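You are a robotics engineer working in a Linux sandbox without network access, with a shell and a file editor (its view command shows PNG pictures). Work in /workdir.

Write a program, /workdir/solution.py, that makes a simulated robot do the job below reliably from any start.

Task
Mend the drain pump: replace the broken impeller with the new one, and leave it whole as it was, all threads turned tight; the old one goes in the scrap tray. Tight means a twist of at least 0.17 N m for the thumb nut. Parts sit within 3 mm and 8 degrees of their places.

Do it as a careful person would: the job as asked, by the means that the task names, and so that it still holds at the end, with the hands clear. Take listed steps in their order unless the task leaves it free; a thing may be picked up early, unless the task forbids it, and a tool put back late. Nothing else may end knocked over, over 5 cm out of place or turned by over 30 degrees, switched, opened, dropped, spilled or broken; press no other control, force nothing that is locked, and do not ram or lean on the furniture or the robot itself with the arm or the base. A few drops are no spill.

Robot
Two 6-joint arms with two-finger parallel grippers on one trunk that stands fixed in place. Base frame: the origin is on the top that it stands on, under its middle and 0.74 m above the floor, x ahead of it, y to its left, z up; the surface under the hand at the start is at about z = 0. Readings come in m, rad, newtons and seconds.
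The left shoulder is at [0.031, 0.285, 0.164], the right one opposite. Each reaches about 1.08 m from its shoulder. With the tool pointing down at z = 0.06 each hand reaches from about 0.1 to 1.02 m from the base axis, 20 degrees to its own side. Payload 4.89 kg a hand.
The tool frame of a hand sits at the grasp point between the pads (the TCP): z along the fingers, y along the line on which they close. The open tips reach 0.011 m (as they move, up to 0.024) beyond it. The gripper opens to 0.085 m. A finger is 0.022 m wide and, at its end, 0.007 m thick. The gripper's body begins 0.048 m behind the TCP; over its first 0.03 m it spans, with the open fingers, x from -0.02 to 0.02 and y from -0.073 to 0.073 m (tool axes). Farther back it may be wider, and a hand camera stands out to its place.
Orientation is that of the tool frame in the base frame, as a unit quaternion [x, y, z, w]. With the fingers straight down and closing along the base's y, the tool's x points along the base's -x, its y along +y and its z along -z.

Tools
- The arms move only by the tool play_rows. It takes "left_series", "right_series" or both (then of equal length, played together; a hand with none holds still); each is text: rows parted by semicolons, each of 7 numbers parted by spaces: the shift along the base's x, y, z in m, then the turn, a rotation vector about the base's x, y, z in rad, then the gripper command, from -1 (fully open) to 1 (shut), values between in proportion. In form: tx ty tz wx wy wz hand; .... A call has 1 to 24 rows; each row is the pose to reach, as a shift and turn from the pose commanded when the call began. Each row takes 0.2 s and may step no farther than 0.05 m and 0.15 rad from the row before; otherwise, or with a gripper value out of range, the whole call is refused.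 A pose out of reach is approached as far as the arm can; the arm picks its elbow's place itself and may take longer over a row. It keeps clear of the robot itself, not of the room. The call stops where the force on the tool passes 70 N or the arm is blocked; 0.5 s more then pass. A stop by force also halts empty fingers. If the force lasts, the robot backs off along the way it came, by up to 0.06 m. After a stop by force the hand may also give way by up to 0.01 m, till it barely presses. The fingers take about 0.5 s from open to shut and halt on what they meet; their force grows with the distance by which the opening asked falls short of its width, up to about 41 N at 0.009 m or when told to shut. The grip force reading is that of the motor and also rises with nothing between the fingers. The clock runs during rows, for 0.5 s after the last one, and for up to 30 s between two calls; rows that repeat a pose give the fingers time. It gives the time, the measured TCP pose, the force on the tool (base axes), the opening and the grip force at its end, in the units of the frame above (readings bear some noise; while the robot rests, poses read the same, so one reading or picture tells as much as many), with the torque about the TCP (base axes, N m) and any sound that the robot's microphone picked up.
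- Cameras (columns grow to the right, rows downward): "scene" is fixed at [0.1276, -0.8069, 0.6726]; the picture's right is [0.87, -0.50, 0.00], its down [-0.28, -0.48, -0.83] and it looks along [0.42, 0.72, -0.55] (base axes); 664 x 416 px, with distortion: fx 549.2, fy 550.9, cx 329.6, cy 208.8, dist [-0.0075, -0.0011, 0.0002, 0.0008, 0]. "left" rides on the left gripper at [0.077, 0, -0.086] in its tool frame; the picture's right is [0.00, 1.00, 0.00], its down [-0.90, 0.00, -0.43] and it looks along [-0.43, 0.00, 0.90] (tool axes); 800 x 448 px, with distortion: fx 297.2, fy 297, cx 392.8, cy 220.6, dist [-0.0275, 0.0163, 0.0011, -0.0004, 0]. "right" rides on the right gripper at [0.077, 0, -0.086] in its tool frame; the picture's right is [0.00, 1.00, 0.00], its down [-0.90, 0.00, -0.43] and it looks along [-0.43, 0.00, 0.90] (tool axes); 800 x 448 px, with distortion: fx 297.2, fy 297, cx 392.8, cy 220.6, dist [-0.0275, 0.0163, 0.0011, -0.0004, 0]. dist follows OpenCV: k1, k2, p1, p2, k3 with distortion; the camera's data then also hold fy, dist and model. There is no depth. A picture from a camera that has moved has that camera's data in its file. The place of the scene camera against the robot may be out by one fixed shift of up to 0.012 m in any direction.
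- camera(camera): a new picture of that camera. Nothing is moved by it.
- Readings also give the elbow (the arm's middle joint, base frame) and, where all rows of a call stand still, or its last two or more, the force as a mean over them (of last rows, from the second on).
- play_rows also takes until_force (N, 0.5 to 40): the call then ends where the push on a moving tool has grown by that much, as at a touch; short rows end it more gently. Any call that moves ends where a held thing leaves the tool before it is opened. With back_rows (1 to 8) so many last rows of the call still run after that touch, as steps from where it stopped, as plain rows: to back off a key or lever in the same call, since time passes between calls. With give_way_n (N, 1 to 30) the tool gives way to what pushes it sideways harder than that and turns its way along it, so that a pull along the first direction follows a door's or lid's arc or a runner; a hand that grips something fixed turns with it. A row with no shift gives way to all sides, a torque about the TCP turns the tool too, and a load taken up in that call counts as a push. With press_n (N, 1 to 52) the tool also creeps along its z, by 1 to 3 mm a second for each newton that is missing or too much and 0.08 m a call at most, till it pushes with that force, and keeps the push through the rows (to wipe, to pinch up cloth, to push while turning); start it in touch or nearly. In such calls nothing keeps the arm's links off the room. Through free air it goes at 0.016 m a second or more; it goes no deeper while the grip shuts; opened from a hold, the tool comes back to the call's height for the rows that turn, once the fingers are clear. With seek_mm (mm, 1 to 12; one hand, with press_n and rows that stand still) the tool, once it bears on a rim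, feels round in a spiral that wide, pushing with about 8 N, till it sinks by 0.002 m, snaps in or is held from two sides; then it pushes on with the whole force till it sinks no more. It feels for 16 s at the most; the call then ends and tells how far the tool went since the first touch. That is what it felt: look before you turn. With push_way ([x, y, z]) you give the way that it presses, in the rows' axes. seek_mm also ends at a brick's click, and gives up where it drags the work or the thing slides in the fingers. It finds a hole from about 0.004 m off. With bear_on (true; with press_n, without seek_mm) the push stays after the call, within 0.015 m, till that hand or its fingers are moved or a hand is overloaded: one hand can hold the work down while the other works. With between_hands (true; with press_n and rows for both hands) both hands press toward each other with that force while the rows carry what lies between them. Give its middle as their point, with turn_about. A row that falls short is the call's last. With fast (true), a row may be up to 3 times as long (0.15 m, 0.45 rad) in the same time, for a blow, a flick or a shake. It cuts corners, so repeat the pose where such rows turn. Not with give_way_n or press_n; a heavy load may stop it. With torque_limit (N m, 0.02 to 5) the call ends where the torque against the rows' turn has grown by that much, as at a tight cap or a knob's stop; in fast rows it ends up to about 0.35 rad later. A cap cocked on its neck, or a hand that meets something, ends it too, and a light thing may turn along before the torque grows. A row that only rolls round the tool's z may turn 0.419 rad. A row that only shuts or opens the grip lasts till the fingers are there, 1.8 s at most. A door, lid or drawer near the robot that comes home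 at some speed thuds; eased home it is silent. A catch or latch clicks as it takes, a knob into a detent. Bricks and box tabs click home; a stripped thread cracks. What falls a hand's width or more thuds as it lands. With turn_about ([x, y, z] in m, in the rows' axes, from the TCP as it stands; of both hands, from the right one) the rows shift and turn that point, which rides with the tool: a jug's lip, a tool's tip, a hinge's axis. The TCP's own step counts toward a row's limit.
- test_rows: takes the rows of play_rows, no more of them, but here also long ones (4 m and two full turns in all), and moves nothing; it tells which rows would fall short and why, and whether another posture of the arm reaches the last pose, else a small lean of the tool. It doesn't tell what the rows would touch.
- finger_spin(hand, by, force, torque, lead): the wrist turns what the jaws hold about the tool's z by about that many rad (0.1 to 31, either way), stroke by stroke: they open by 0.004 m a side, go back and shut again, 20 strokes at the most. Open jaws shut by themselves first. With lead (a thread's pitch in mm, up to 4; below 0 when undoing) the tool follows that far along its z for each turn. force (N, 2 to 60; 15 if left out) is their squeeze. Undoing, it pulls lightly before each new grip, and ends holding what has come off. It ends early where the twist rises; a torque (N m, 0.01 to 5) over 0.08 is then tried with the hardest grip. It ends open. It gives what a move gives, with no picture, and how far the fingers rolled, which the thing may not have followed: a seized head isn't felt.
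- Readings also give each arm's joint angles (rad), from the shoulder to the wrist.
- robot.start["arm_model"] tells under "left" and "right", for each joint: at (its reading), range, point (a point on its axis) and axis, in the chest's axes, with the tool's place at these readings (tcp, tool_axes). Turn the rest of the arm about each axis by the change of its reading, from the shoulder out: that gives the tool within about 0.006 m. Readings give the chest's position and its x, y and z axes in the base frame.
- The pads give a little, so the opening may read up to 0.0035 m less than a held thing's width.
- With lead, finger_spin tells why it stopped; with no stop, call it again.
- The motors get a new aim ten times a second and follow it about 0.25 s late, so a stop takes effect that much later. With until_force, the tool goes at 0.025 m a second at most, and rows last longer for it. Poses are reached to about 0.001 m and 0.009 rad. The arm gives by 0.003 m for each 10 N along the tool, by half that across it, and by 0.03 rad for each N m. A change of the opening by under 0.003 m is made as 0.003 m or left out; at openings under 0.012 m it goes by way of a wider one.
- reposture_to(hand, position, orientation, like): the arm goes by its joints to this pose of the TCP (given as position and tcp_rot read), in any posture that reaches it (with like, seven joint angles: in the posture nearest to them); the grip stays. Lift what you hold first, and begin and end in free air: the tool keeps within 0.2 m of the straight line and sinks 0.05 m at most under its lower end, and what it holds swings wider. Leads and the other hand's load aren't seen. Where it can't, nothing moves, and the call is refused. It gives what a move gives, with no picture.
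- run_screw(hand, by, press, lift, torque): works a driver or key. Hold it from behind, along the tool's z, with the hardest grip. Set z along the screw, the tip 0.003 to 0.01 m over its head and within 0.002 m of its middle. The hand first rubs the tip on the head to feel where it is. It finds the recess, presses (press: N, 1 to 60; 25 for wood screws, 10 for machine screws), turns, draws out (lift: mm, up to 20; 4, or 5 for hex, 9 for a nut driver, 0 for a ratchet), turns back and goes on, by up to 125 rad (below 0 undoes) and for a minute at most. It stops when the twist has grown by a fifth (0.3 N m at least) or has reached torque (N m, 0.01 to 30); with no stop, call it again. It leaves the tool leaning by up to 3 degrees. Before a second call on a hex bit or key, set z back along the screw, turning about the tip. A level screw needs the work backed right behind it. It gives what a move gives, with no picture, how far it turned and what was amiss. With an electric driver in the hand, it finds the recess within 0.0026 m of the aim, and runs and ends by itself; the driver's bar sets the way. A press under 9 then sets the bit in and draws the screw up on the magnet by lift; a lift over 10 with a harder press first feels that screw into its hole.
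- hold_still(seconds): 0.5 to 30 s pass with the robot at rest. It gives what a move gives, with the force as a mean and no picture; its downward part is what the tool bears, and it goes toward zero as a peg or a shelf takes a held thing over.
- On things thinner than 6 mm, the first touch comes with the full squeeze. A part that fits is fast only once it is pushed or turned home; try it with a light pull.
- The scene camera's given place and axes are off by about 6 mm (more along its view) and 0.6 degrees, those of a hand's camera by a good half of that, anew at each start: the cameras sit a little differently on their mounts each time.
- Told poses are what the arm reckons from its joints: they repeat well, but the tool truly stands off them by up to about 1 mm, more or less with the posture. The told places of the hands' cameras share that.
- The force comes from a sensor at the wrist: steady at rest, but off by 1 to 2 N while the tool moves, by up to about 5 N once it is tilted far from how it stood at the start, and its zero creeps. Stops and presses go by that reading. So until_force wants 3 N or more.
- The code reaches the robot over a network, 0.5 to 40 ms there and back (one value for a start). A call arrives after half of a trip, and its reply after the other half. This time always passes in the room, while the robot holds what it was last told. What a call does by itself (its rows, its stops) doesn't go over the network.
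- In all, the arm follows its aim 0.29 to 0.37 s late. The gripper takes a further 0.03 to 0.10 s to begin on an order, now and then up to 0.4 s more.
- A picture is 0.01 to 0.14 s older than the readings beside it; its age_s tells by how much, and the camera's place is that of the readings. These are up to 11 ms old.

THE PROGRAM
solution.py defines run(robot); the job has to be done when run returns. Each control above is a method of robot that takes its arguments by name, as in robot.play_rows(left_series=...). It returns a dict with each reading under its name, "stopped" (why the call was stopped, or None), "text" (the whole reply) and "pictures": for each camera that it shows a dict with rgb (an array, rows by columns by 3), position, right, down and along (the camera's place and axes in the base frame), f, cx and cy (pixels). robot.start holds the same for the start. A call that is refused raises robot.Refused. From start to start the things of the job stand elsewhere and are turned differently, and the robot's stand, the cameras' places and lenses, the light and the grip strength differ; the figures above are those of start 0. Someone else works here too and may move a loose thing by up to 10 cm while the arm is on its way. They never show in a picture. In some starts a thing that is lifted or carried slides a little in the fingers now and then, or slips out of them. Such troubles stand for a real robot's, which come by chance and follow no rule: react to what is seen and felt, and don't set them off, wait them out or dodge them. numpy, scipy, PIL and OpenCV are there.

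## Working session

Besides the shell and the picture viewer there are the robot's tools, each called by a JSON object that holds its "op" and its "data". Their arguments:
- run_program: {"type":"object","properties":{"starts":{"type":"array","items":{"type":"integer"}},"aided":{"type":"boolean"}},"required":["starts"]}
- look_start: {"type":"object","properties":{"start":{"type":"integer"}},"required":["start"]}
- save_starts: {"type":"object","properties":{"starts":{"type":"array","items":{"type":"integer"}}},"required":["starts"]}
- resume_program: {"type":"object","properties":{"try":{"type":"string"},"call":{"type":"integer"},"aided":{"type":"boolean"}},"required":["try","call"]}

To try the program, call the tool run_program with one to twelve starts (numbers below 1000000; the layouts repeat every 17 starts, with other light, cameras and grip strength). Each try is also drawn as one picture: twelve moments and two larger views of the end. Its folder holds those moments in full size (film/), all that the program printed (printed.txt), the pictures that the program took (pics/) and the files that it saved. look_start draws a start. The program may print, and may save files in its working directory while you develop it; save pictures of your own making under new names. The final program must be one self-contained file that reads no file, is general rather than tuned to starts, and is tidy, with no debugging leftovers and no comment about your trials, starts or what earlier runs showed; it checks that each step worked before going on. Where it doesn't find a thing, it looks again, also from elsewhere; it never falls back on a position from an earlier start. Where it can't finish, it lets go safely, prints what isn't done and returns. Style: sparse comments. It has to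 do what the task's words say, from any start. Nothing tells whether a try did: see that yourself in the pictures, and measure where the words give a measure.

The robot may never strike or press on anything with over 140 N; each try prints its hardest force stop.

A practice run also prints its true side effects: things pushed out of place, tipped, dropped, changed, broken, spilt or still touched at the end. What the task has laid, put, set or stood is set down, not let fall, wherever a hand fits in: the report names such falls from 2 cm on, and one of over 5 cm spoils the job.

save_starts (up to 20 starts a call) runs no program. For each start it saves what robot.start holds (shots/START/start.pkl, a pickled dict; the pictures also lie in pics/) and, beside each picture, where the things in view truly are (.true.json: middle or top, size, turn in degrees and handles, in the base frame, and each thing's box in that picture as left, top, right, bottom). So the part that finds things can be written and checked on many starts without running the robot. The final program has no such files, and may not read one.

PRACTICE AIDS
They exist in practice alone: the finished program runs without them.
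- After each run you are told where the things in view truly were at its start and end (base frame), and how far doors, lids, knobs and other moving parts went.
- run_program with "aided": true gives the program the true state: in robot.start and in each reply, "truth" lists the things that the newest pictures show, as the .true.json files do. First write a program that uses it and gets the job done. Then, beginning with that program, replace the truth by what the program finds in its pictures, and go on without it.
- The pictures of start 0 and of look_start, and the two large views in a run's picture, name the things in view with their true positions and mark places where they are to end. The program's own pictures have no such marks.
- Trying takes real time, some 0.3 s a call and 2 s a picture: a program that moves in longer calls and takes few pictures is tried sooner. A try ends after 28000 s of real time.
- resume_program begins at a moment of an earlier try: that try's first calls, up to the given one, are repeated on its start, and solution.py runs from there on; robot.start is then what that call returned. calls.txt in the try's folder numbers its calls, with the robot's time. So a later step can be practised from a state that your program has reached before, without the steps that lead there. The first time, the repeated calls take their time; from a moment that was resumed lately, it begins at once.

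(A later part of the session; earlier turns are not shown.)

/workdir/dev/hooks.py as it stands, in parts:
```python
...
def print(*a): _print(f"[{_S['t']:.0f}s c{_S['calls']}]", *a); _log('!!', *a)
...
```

{"op": "run_program", "data": {"starts": [184,185,186,187,188,189,190,191,192,193,194,195], "aided": false}}

```text
start 184: the program ran to its end; ended at 821 s after 435 calls; force stops 0; side effects: none; picture: runs/057_start184/film.png
truly, at the start (base frame, m): pump housing middle [0.376, -0.07, 0.104], turned -90.0 degrees; clamp plate middle [0.394, -0.07, 0.111], turned -90.0 degrees; new impeller middle [0.343, 0.045, 0.022], turned -155.0 degrees; thumb nut middle [0.394, -0.014, 0.117], turned -90.0 degrees; thumb nut middle [0.394, -0.126, 0.117], turned -90.0 degrees; scrap tray top [0.434, -0.29, 0.013], turned -90.0 degrees; pump leaflet middle [0.632, -0.07, 0.133], turned -90.0 degrees; pump motor middle [0.391, -0.07, 0.066], turned -90.0 degrees; pump board middle [0.364, -0.07, 0.009], turned -90.0 degrees; scrap tray middle [0.434, -0.29, 0.022], turned -90.0 degrees
truly, at the end (base frame, m): pump housing middle [0.376, -0.067, 0.104], turned -89.0 degrees; clamp plate middle [0.394, -0.067, 0.111], turned -90.0 degrees; new impeller middle [0.395, -0.068, 0.086], turned -90.0 degrees; thumb nut middle [0.395, -0.012, 0.117], turned 64.0 degrees; thumb nut middle [0.395, -0.124, 0.117], turned 86.0 degrees; broken impeller middle [0.432, -0.289, 0.026], turned -180.0 degrees; scrap tray top [0.434, -0.289, 0.013], turned -90.0 degrees; pump motor middle [0.392, -0.068, 0.066], turned -90.0 degrees; pump board middle [0.364, -0.069, 0.009], turned -90.0 degrees; pump leaflet middle [0.632, -0.07, 0.133], turned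 -90.0 degrees; scrap tray middle [0.434, -0.289, 0.022], turned -90.0 degrees
The pump is mended.

start 185: the program ran to its end; ended at 825 s after 434 calls; force stops 0; side effects: none; picture: runs/057_start185/film.png
truly, at the start (base frame, m): pump housing middle [0.376, -0.07, 0.104], turned -90.0 degrees; clamp plate middle [0.394, -0.07, 0.111], turned -90.0 degrees; new impeller middle [0.381, 0.109, 0.022], turned 104.0 degrees; thumb nut middle [0.394, -0.014, 0.117], turned -90.0 degrees; thumb nut middle [0.394, -0.126, 0.117], turned -90.0 degrees; scrap tray top [0.388, -0.218, 0.013], turned -100.0 degrees; pump leaflet middle [0.632, -0.07, 0.133], turned -90.0 degrees; pump motor middle [0.391, -0.07, 0.066], turned -90.0 degrees; pump board middle [0.364, -0.07, 0.009], turned -90.0 degrees; scrap tray middle [0.388, -0.218, 0.022], turned -100.0 degrees
truly, at the end (base frame, m): pump housing middle [0.376, -0.067, 0.104], turned -90.0 degrees; clamp plate middle [0.392, -0.068, 0.111], turned -90.0 degrees; new impeller middle [0.393, -0.068, 0.086], turned -1.0 degrees; thumb nut middle [0.393, -0.012, 0.117], turned 71.0 degrees; thumb nut middle [0.393, -0.124, 0.117], turned 90.0 degrees; broken impeller middle [0.387, -0.218, 0.026], turned -151.0 degrees; scrap tray top [0.388, -0.217, 0.013], turned -100.0 degrees; pump motor middle [0.39, -0.068, 0.066], turned -90.0 degrees; pump board middle [0.364, -0.069, 0.009], turned -90.0 degrees; pump leaflet middle [0.632, -0.07, 0.133], turned -90.0 degrees; scrap tray middle [0.388, -0.217, 0.022], turned -100.0 degrees
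The pump is mended.

start 186: the program ran to its end; ended at 798 s after 439 calls; force stops 0; side effects: none; picture: runs/057_start186/film.png
truly, at the start (base frame, m): pump housing middle [0.376, -0.07, 0.104], turned -90.0 degrees; clamp plate middle [0.394, -0.07, 0.111], turned -90.0 degrees; new impeller middle [0.375, 0.152, 0.022], turned -72.0 degrees; thumb nut middle [0.394, -0.014, 0.117], turned -90.0 degrees; thumb nut middle [0.394, -0.126, 0.117], turned -90.0 degrees; scrap tray top [0.434, -0.29, 0.013], turned -90.0 degrees; scrap tray middle [0.434, -0.29, 0.022], turned -90.0 degrees; pump leaflet middle [0.63, -0.051, 0.133], turned -91.0 degrees; pump motor middle [0.391, -0.07, 0.066], turned -90.0 degrees; pump board middle [0.364, -0.07, 0.009], turned -90.0 degrees
truly, at the end (base frame, m): pump housing middle [0.376, -0.071, 0.104], turned -91.0 degrees; clamp plate middle [0.393, -0.071, 0.111], turned -90.0 degrees; new impeller middle [0.394, -0.071, 0.086], turned 180.0 degrees; thumb nut middle [0.394, -0.015, 0.117], turned 55.0 degrees; thumb nut middle [0.393, -0.127, 0.117], turned 85.0 degrees; broken impeller middle [0.434, -0.291, 0.026], turned 179.0 degrees; scrap tray top [0.434, -0.29, 0.013], turned -90.0 degrees; pump motor middle [0.391, -0.071, 0.066], turned -90.0 degrees; pump board middle [0.364, -0.07, 0.009], turned -90.0 degrees; pump leaflet middle [0.63, -0.051, 0.133], turned -91.0 degrees; scrap tray middle [0.434, -0.29, 0.022], turned -90.0 degrees
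The pump is mended.

start 187: the program ran to its end; ended at 818 s after 432 calls; force stops 0; side effects: none; picture: runs/057_start187/film.png
truly, at the start (base frame, m): pump housing middle [0.376, -0.07, 0.104], turned -90.0 degrees; clamp plate middle [0.394, -0.07, 0.111], turned -90.0 degrees; new impeller middle [0.389, 0.116, 0.022], turned -21.0 degrees; thumb nut middle [0.394, -0.014, 0.117], turned -90.0 degrees; thumb nut middle [0.394, -0.126, 0.117], turned -90.0 degrees; scrap tray top [0.434, -0.29, 0.013], turned -90.0 degrees; pump leaflet middle [0.631, -0.095, 0.133], turned -89.0 degrees; pump motor middle [0.391, -0.07, 0.066], turned -90.0 degrees; pump board middle [0.364, -0.07, 0.009], turned -90.0 degrees; scrap tray middle [0.434, -0.29, 0.022], turned -90.0 degrees
truly, at the end (base frame, m): pump housing middle [0.375, -0.069, 0.104], turned -90.0 degrees; clamp plate middle [0.392, -0.068, 0.111], turned -90.0 degrees; new impeller middle [0.393, -0.069, 0.086], turned 180.0 degrees; thumb nut middle [0.394, -0.013, 0.117], turned 77.0 degrees; thumb nut middle [0.393, -0.125, 0.117], turned 91.0 degrees; broken impeller middle [0.431, -0.29, 0.026], turned 180.0 degrees; scrap tray top [0.434, -0.289, 0.013], turned -90.0 degrees; pump motor middle [0.39, -0.069, 0.066], turned -90.0 degrees; pump board middle [0.364, -0.069, 0.009], turned -90.0 degrees; pump leaflet middle [0.631, -0.095, 0.133], turned -89.0 degrees; scrap tray middle [0.434, -0.289, 0.022], turned -90.0 degrees
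The pump is mended.

start 188: the program ran to its end; ended at 811 s after 446 calls; force stops 0; side effects: none; picture: runs/057_start188/film.png
truly, at the start (base frame, m): pump housing middle [0.376, -0.07, 0.104], turned -90.0 degrees; clamp plate middle [0.394, -0.07, 0.111], turned -90.0 degrees; new impeller middle [0.329, 0.071, 0.022], turned 134.0 degrees; thumb nut middle [0.394, -0.014, 0.117], turned -90.0 degrees; thumb nut middle [0.394, -0.126, 0.117], turned -90.0 degrees; scrap tray top [0.434, -0.29, 0.013], turned -90.0 degrees; pump leaflet middle [0.633, -0.082, 0.133], turned -91.0 degrees; pump motor middle [0.391, -0.07, 0.066], turned -90.0 degrees; scrap tray middle [0.434, -0.29, 0.022], turned -90.0 degrees; pump board middle [0.364, -0.07, 0.009], turned -90.0 degrees
truly, at the end (base frame, m): pump housing middle [0.376, -0.07, 0.104], turned -91.0 degrees; clamp plate middle [0.393, -0.071, 0.111], turned -91.0 degrees; new impeller middle [0.394, -0.071, 0.086], turned -2.0 degrees; thumb nut middle [0.395, -0.015, 0.117], turned 57.0 degrees; thumb nut middle [0.394, -0.127, 0.117], turned 81.0 degrees; broken impeller middle [0.435, -0.291, 0.026], turned 179.0 degrees; scrap tray top [0.434, -0.29, 0.013], turned -90.0 degrees; pump motor middle [0.391, -0.071, 0.066], turned -91.0 degrees; pump board middle [0.364, -0.07, 0.009], turned -90.0 degrees; pump leaflet middle [0.633, -0.082, 0.133], turned -91.0 degrees; scrap tray middle [0.434, -0.29, 0.022], turned -90.0 degrees
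The pump is mended.

start 189: the program ran to its end; ended at 819 s after 448 calls; force stops 0; side effects: none; picture: runs/057_start189/film.png
truly, at the start (base frame, m): pump housing middle [0.376, -0.07, 0.104], turned -90.0 degrees; clamp plate middle [0.394, -0.07, 0.111], turned -90.0 degrees; new impeller middle [0.407, 0.197, 0.022], turned 55.0 degrees; thumb nut middle [0.394, -0.014, 0.117], turned -90.0 degrees; thumb nut middle [0.394, -0.126, 0.117], turned -90.0 degrees; scrap tray top [0.396, -0.216, 0.013], turned 173.0 degrees; scrap tray middle [0.396, -0.216, 0.022], turned 173.0 degrees; pump leaflet middle [0.632, -0.101, 0.133], turned -89.0 degrees; pump motor middle [0.391, -0.07, 0.066], turned -90.0 degrees
truly, at the end (base frame, m): pump housing middle [0.376, -0.071, 0.104], turned -91.0 degrees; clamp plate middle [0.394, -0.072, 0.111], turned -91.0 degrees; new impeller middle [0.395, -0.071, 0.086], turned -90.0 degrees; thumb nut middle [0.395, -0.015, 0.117], turned 50.0 degrees; thumb nut middle [0.394, -0.127, 0.117], turned 94.0 degrees; broken impeller middle [0.396, -0.221, 0.026], turned -91.0 degrees; scrap tray top [0.397, -0.216, 0.013], turned 173.0 degrees; pump motor middle [0.392, -0.071, 0.066], turned -91.0 degrees; pump board middle [0.365, -0.07, 0.009], turned -90.0 degrees; pump leaflet middle [0.632, -0.101, 0.133], turned -89.0 degrees; scrap tray middle [0.397, -0.216, 0.022], turned 173.0 degrees
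The pump is mended.

start 190: the program ran to its end; ended at 801 s after 439 calls; force stops 0; side effects: none; picture: runs/057_start190/film.png
truly, at the start (base frame, m): pump housing middle [0.376, -0.07, 0.104], turned -90.0 degrees; clamp plate middle [0.394, -0.07, 0.111], turned -90.0 degrees; new impeller middle [0.429, 0.169, 0.022], turned -90.0 degrees; thumb nut middle [0.394, -0.014, 0.117], turned -90.0 degrees; thumb nut middle [0.394, -0.126, 0.117], turned -90.0 degrees; scrap tray top [0.434, -0.29, 0.013], turned -90.0 degrees; pump leaflet middle [0.632, -0.07, 0.133], turned -90.0 degrees; scrap tray middle [0.434, -0.29, 0.022], turned -90.0 degrees; pump motor middle [0.391, -0.07, 0.066], turned -90.0 degrees; pump board middle [0.364, -0.07, 0.009], turned -90.0 degrees
truly, at the end (base frame, m): pump housing middle [0.377, -0.07, 0.104], turned -90.0 degrees; clamp plate middle [0.394, -0.07, 0.111], turned -90.0 degrees; new impeller middle [0.395, -0.069, 0.086], turned 180.0 degrees; thumb nut middle [0.395, -0.013, 0.117], turned 48.0 degrees; thumb nut middle [0.395, -0.125, 0.117], turned 91.0 degrees; broken impeller middle [0.433, -0.29, 0.026], turned 179.0 degrees; scrap tray top [0.435, -0.29, 0.013], turned -90.0 degrees; pump motor middle [0.392, -0.069, 0.066], turned -90.0 degrees; pump board middle [0.365, -0.07, 0.009], turned -90.0 degrees; pump leaflet middle [0.632, -0.07, 0.133], turned -90.0 degrees; scrap tray middle [0.435, -0.29, 0.022], turned -90.0 degrees
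The pump is mended.

start 191: the program ran to its end; ended at 877 s after 457 calls; force stops 0; side effects: none; picture: runs/057_start191/film.png
truly, at the start (base frame, m): pump housing middle [0.376, -0.07, 0.104], turned -90.0 degrees; clamp plate middle [0.394, -0.07, 0.111], turned -90.0 degrees; new impeller middle [0.409, 0.082, 0.022], turned 43.0 degrees; thumb nut middle [0.394, -0.014, 0.117], turned -90.0 degrees; thumb nut middle [0.394, -0.126, 0.117], turned -90.0 degrees; broken impeller middle [0.394, -0.07, 0.086], turned -90.0 degrees; scrap tray top [0.402, -0.206, 0.013], turned -173.0 degrees; pump leaflet middle [0.636, -0.033, 0.133], turned -90.0 degrees; pump motor middle [0.391, -0.07, 0.066], turned -90.0 degrees; scrap tray middle [0.402, -0.206, 0.022], turned -173.0 degrees
truly, at the end (base frame, m): pump housing middle [0.377, -0.067, 0.104], turned -89.0 degrees; clamp plate middle [0.394, -0.067, 0.111], turned -90.0 degrees; new impeller middle [0.395, -0.068, 0.086], turned 180.0 degrees; thumb nut middle [0.395, -0.012, 0.117], turned 72.0 degrees; thumb nut middle [0.395, -0.124, 0.117], turned 87.0 degrees; broken impeller middle [0.402, -0.207, 0.026], turned -90.0 degrees; scrap tray top [0.403, -0.205, 0.013], turned -173.0 degrees; pump motor middle [0.392, -0.068, 0.066], turned -90.0 degrees; pump board middle [0.365, -0.069, 0.009], turned -90.0 degrees; scrap tray middle [0.403, -0.205, 0.022], turned -173.0 degrees; pump leaflet middle [0.636, -0.033, 0.133], turned -90.0 degrees
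The pump is mended.

start 192: the program ran to its end; ended at 761 s after 422 calls; force stops 0; side effects: none; picture: runs/057_start192/film.png
truly, at the start (base frame, m): pump housing middle [0.376, -0.07, 0.104], turned -90.0 degrees; clamp plate middle [0.394, -0.07, 0.111], turned -90.0 degrees; new impeller middle [0.346, 0.043, 0.022], turned -144.0 degrees; thumb nut middle [0.394, -0.014, 0.117], turned -90.0 degrees; thumb nut middle [0.394, -0.126, 0.117], turned -90.0 degrees; scrap tray top [0.434, -0.29, 0.013], turned -90.0 degrees; pump leaflet middle [0.634, -0.084, 0.133], turned -90.0 degrees; scrap tray middle [0.434, -0.29, 0.022], turned -90.0 degrees; pump motor middle [0.391, -0.07, 0.066], turned -90.0 degrees; pump board middle [0.364, -0.07, 0.009], turned -90.0 degrees
truly, at the end (base frame, m): pump housing middle [0.375, -0.071, 0.104], turned -90.0 degrees; clamp plate middle [0.392, -0.071, 0.111], turned -90.0 degrees; new impeller middle [0.393, -0.071, 0.086], turned -90.0 degrees; thumb nut middle [0.394, -0.015, 0.117], turned 75.0 degrees; thumb nut middle [0.393, -0.127, 0.117], turned 75.0 degrees; broken impeller middle [0.433, -0.29, 0.026], turned 179.0 degrees; scrap tray top [0.434, -0.29, 0.013], turned -90.0 degrees; pump motor middle [0.39, -0.071, 0.066], turned -90.0 degrees; pump board middle [0.364, -0.07, 0.009], turned -90.0 degrees; pump leaflet middle [0.634, -0.084, 0.133], turned -90.0 degrees; scrap tray middle [0.434, -0.29, 0.022], turned -90.0 degrees
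The pump is mended.

start 193: the program ran to its end; ended at 833 s after 459 calls; force stops 0; side effects: none; picture: runs/057_start193/film.png
truly, at the start (base frame, m): pump housing middle [0.376, -0.07, 0.104], turned -90.0 degrees; clamp plate middle [0.394, -0.07, 0.111], turned -90.0 degrees; new impeller middle [0.399, 0.085, 0.022], turned 137.0 degrees; thumb nut middle [0.394, -0.014, 0.117], turned -90.0 degrees; thumb nut middle [0.394, -0.126, 0.117], turned -90.0 degrees; scrap tray top [0.434, -0.29, 0.013], turned -90.0 degrees; pump leaflet middle [0.627, -0.053, 0.133], turned -90.0 degrees; scrap tray middle [0.434, -0.29, 0.022], turned -90.0 degrees; pump motor middle [0.391, -0.07, 0.066], turned -90.0 degrees; pump board middle [0.364, -0.07, 0.009], turned -90.0 degrees
truly, at the end (base frame, m): pump housing middle [0.376, -0.068, 0.104], turned -89.0 degrees; clamp plate middle [0.394, -0.069, 0.111], turned -90.0 degrees; new impeller middle [0.395, -0.069, 0.086], turned 0.0 degrees; thumb nut middle [0.395, -0.013, 0.117], turned 50.0 degrees; thumb nut middle [0.394, -0.125, 0.117], turned 95.0 degrees; broken impeller middle [0.432, -0.29, 0.026], turned -180.0 degrees; scrap tray top [0.435, -0.289, 0.013], turned -90.0 degrees; pump motor middle [0.392, -0.069, 0.066], turned -90.0 degrees; pump board middle [0.365, -0.069, 0.009], turned -90.0 degrees; pump leaflet middle [0.627, -0.053, 0.133], turned -90.0 degrees; scrap tray middle [0.435, -0.289, 0.022], turned -90.0 degrees
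The pump is mended.

start 194: the program ran to its end; ended at 841 s after 441 calls; force stops 0; side effects: none; picture: runs/057_start194/film.png
truly, at the start (base frame, m): pump housing middle [0.376, -0.07, 0.104], turned -90.0 degrees; clamp plate middle [0.394, -0.07, 0.111], turned -90.0 degrees; new impeller middle [0.375, 0.071, 0.022], turned -106.0 degrees; thumb nut middle [0.394, -0.014, 0.117], turned -90.0 degrees; thumb nut middle [0.394, -0.126, 0.117], turned -90.0 degrees; scrap tray top [0.434, -0.29, 0.013], turned -90.0 degrees; pump leaflet middle [0.634, -0.068, 0.133], turned -90.0 degrees; pump motor middle [0.391, -0.07, 0.066], turned -90.0 degrees; scrap tray middle [0.434, -0.29, 0.022], turned -90.0 degrees; pump board middle [0.364, -0.07, 0.009], turned -90.0 degrees
truly, at the end (base frame, m): pump housing middle [0.374, -0.068, 0.104], turned -91.0 degrees; clamp plate middle [0.392, -0.067, 0.111], turned -90.0 degrees; new impeller middle [0.393, -0.068, 0.086], turned 0.0 degrees; thumb nut middle [0.393, -0.012, 0.117], turned 62.0 degrees; thumb nut middle [0.393, -0.124, 0.117], turned 97.0 degrees; broken impeller middle [0.433, -0.289, 0.026], turned 180.0 degrees; scrap tray top [0.434, -0.289, 0.013], turned -90.0 degrees; pump motor middle [0.39, -0.068, 0.066], turned -90.0 degrees; pump board middle [0.364, -0.069, 0.009], turned -90.0 degrees; pump leaflet middle [0.634, -0.068, 0.133], turned -90.0 degrees; scrap tray middle [0.434, -0.289, 0.022], turned -90.0 degrees
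The pump is mended.

start 195: the program ran to its end; ended at 880 s after 461 calls; force stops 0; side effects: none; picture: runs/057_start195/film.png
truly, at the start (base frame, m): pump housing middle [0.376, -0.07, 0.104], turned -90.0 degrees; clamp plate middle [0.394, -0.07, 0.111], turned -90.0 degrees; new impeller middle [0.414, 0.165, 0.022], turned 165.0 degrees; thumb nut middle [0.394, -0.014, 0.117], turned -90.0 degrees; thumb nut middle [0.394, -0.126, 0.117], turned -90.0 degrees; scrap tray top [0.434, -0.29, 0.013], turned -90.0 degrees; pump leaflet middle [0.632, -0.07, 0.133], turned -90.0 degrees; scrap tray middle [0.434, -0.29, 0.022], turned -90.0 degrees; pump motor middle [0.391, -0.07, 0.066], turned -90.0 degrees; pump board middle [0.364, -0.07, 0.009], turned -90.0 degrees
truly, at the end (base frame, m): pump housing middle [0.375, -0.067, 0.104], turned -89.0 degrees; clamp plate middle [0.392, -0.067, 0.111], turned -90.0 degrees; new impeller middle [0.393, -0.068, 0.086], turned 0.0 degrees; thumb nut middle [0.393, -0.012, 0.117], turned 60.0 degrees; thumb nut middle [0.393, -0.124, 0.117], turned 85.0 degrees; broken impeller middle [0.432, -0.289, 0.026], turned 135.0 degrees; scrap tray top [0.434, -0.289, 0.013], turned -90.0 degrees; pump motor middle [0.39, -0.068, 0.066], turned -90.0 degrees; pump board middle [0.364, -0.069, 0.009], turned -90.0 degrees; pump leaflet middle [0.632, -0.07, 0.133], turned -90.0 degrees; scrap tray middle [0.434, -0.289, 0.022], turned -90.0 degrees
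Trying again: the broken impeller slipped from the fingers.
The pump is mended.
```

View /workdir/runs/057_start195/film.png

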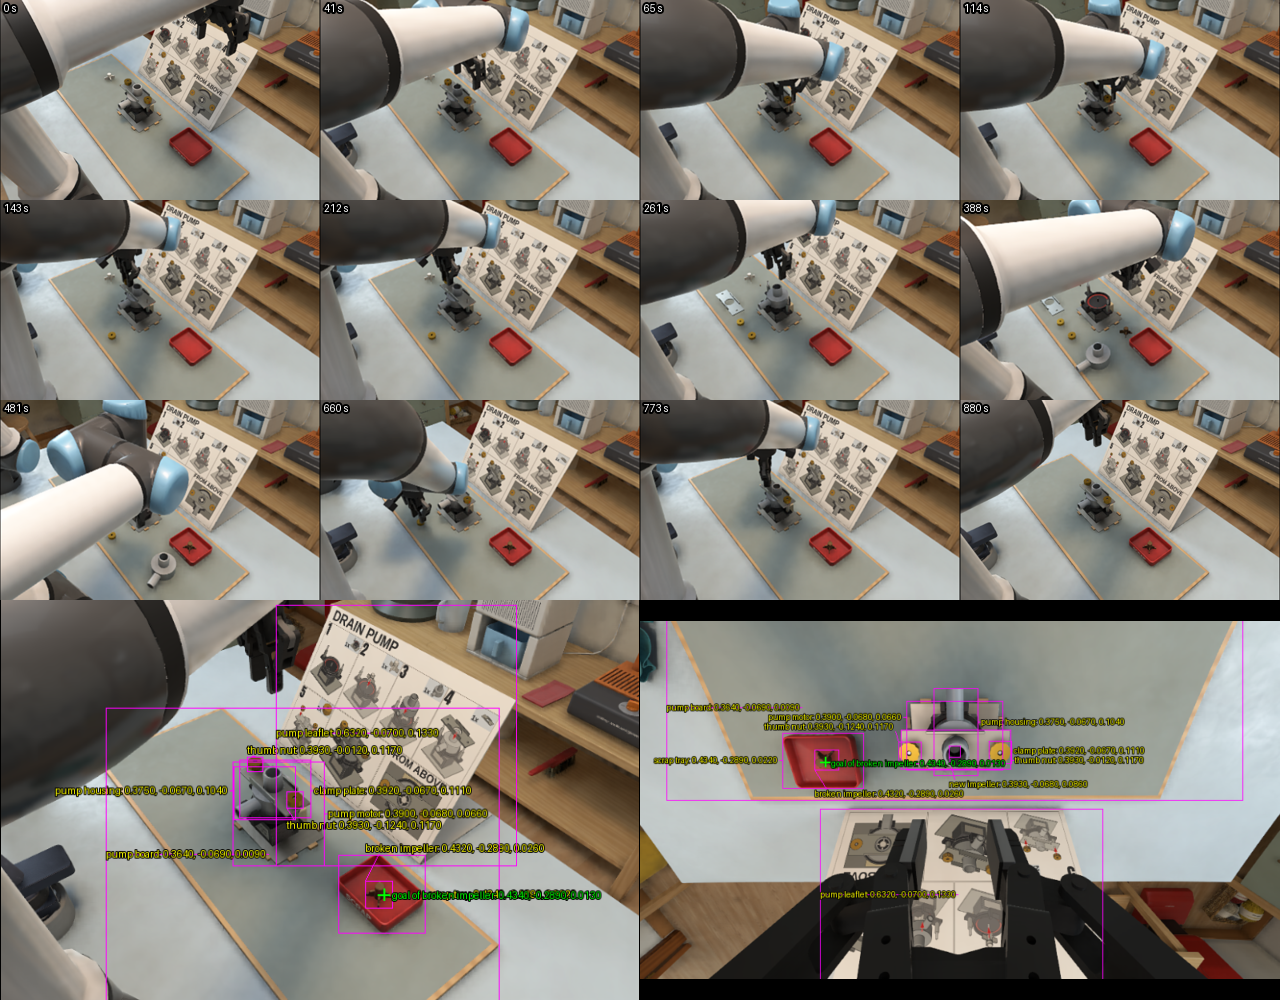

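```bash
cd /workdir && md5sum solution.py dev/final5.py runs/057_start195/solution.py && python - <<'E'
from PIL import Image, ImageDraw
import glob
runs = sorted(glob.glob('runs/056_start*') + glob.glob('runs/057_start*'))
W, H = 260, 170
sheet = Image.new('RGB', (6 * W, 4 * H))
for k, r in enumerate(runs):
    pics = sorted(glob.glob(r + '/pics/*right*.png'))
    im = Image.open(pics[-1]).convert('RGB')
    t = im.crop((190, 0, 610, 275)).resize((W, H))
    ImageDraw.Draw(t).text((3, 3), r[-3:], fill=(255, 255, 0))
    sheet.paste(t, (k % 6 * W, k // 6 * H))
sheet.save('/tmp/ends.png'); print(len(runs), pics[-1])
E
```

```text
7b4ce48f8e82e643393c35d94fd45e6e  solution.py
7b4ce48f8e82e643393c35d94fd45e6e  dev/final5.py
7b4ce48f8e82e643393c35d94fd45e6e  runs/057_start195/solution.py
24 runs/057_start195/pics/511_right.png
```

View /tmp/ends.png

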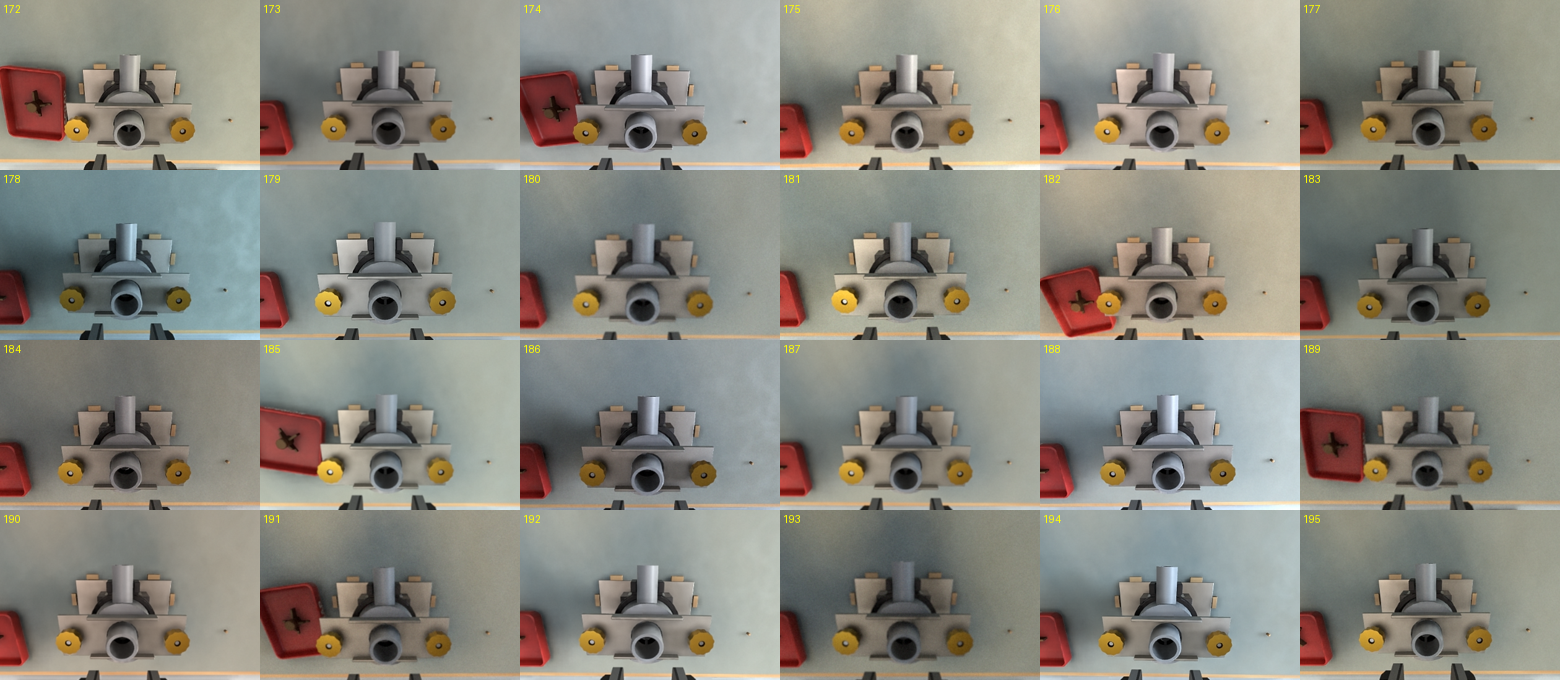

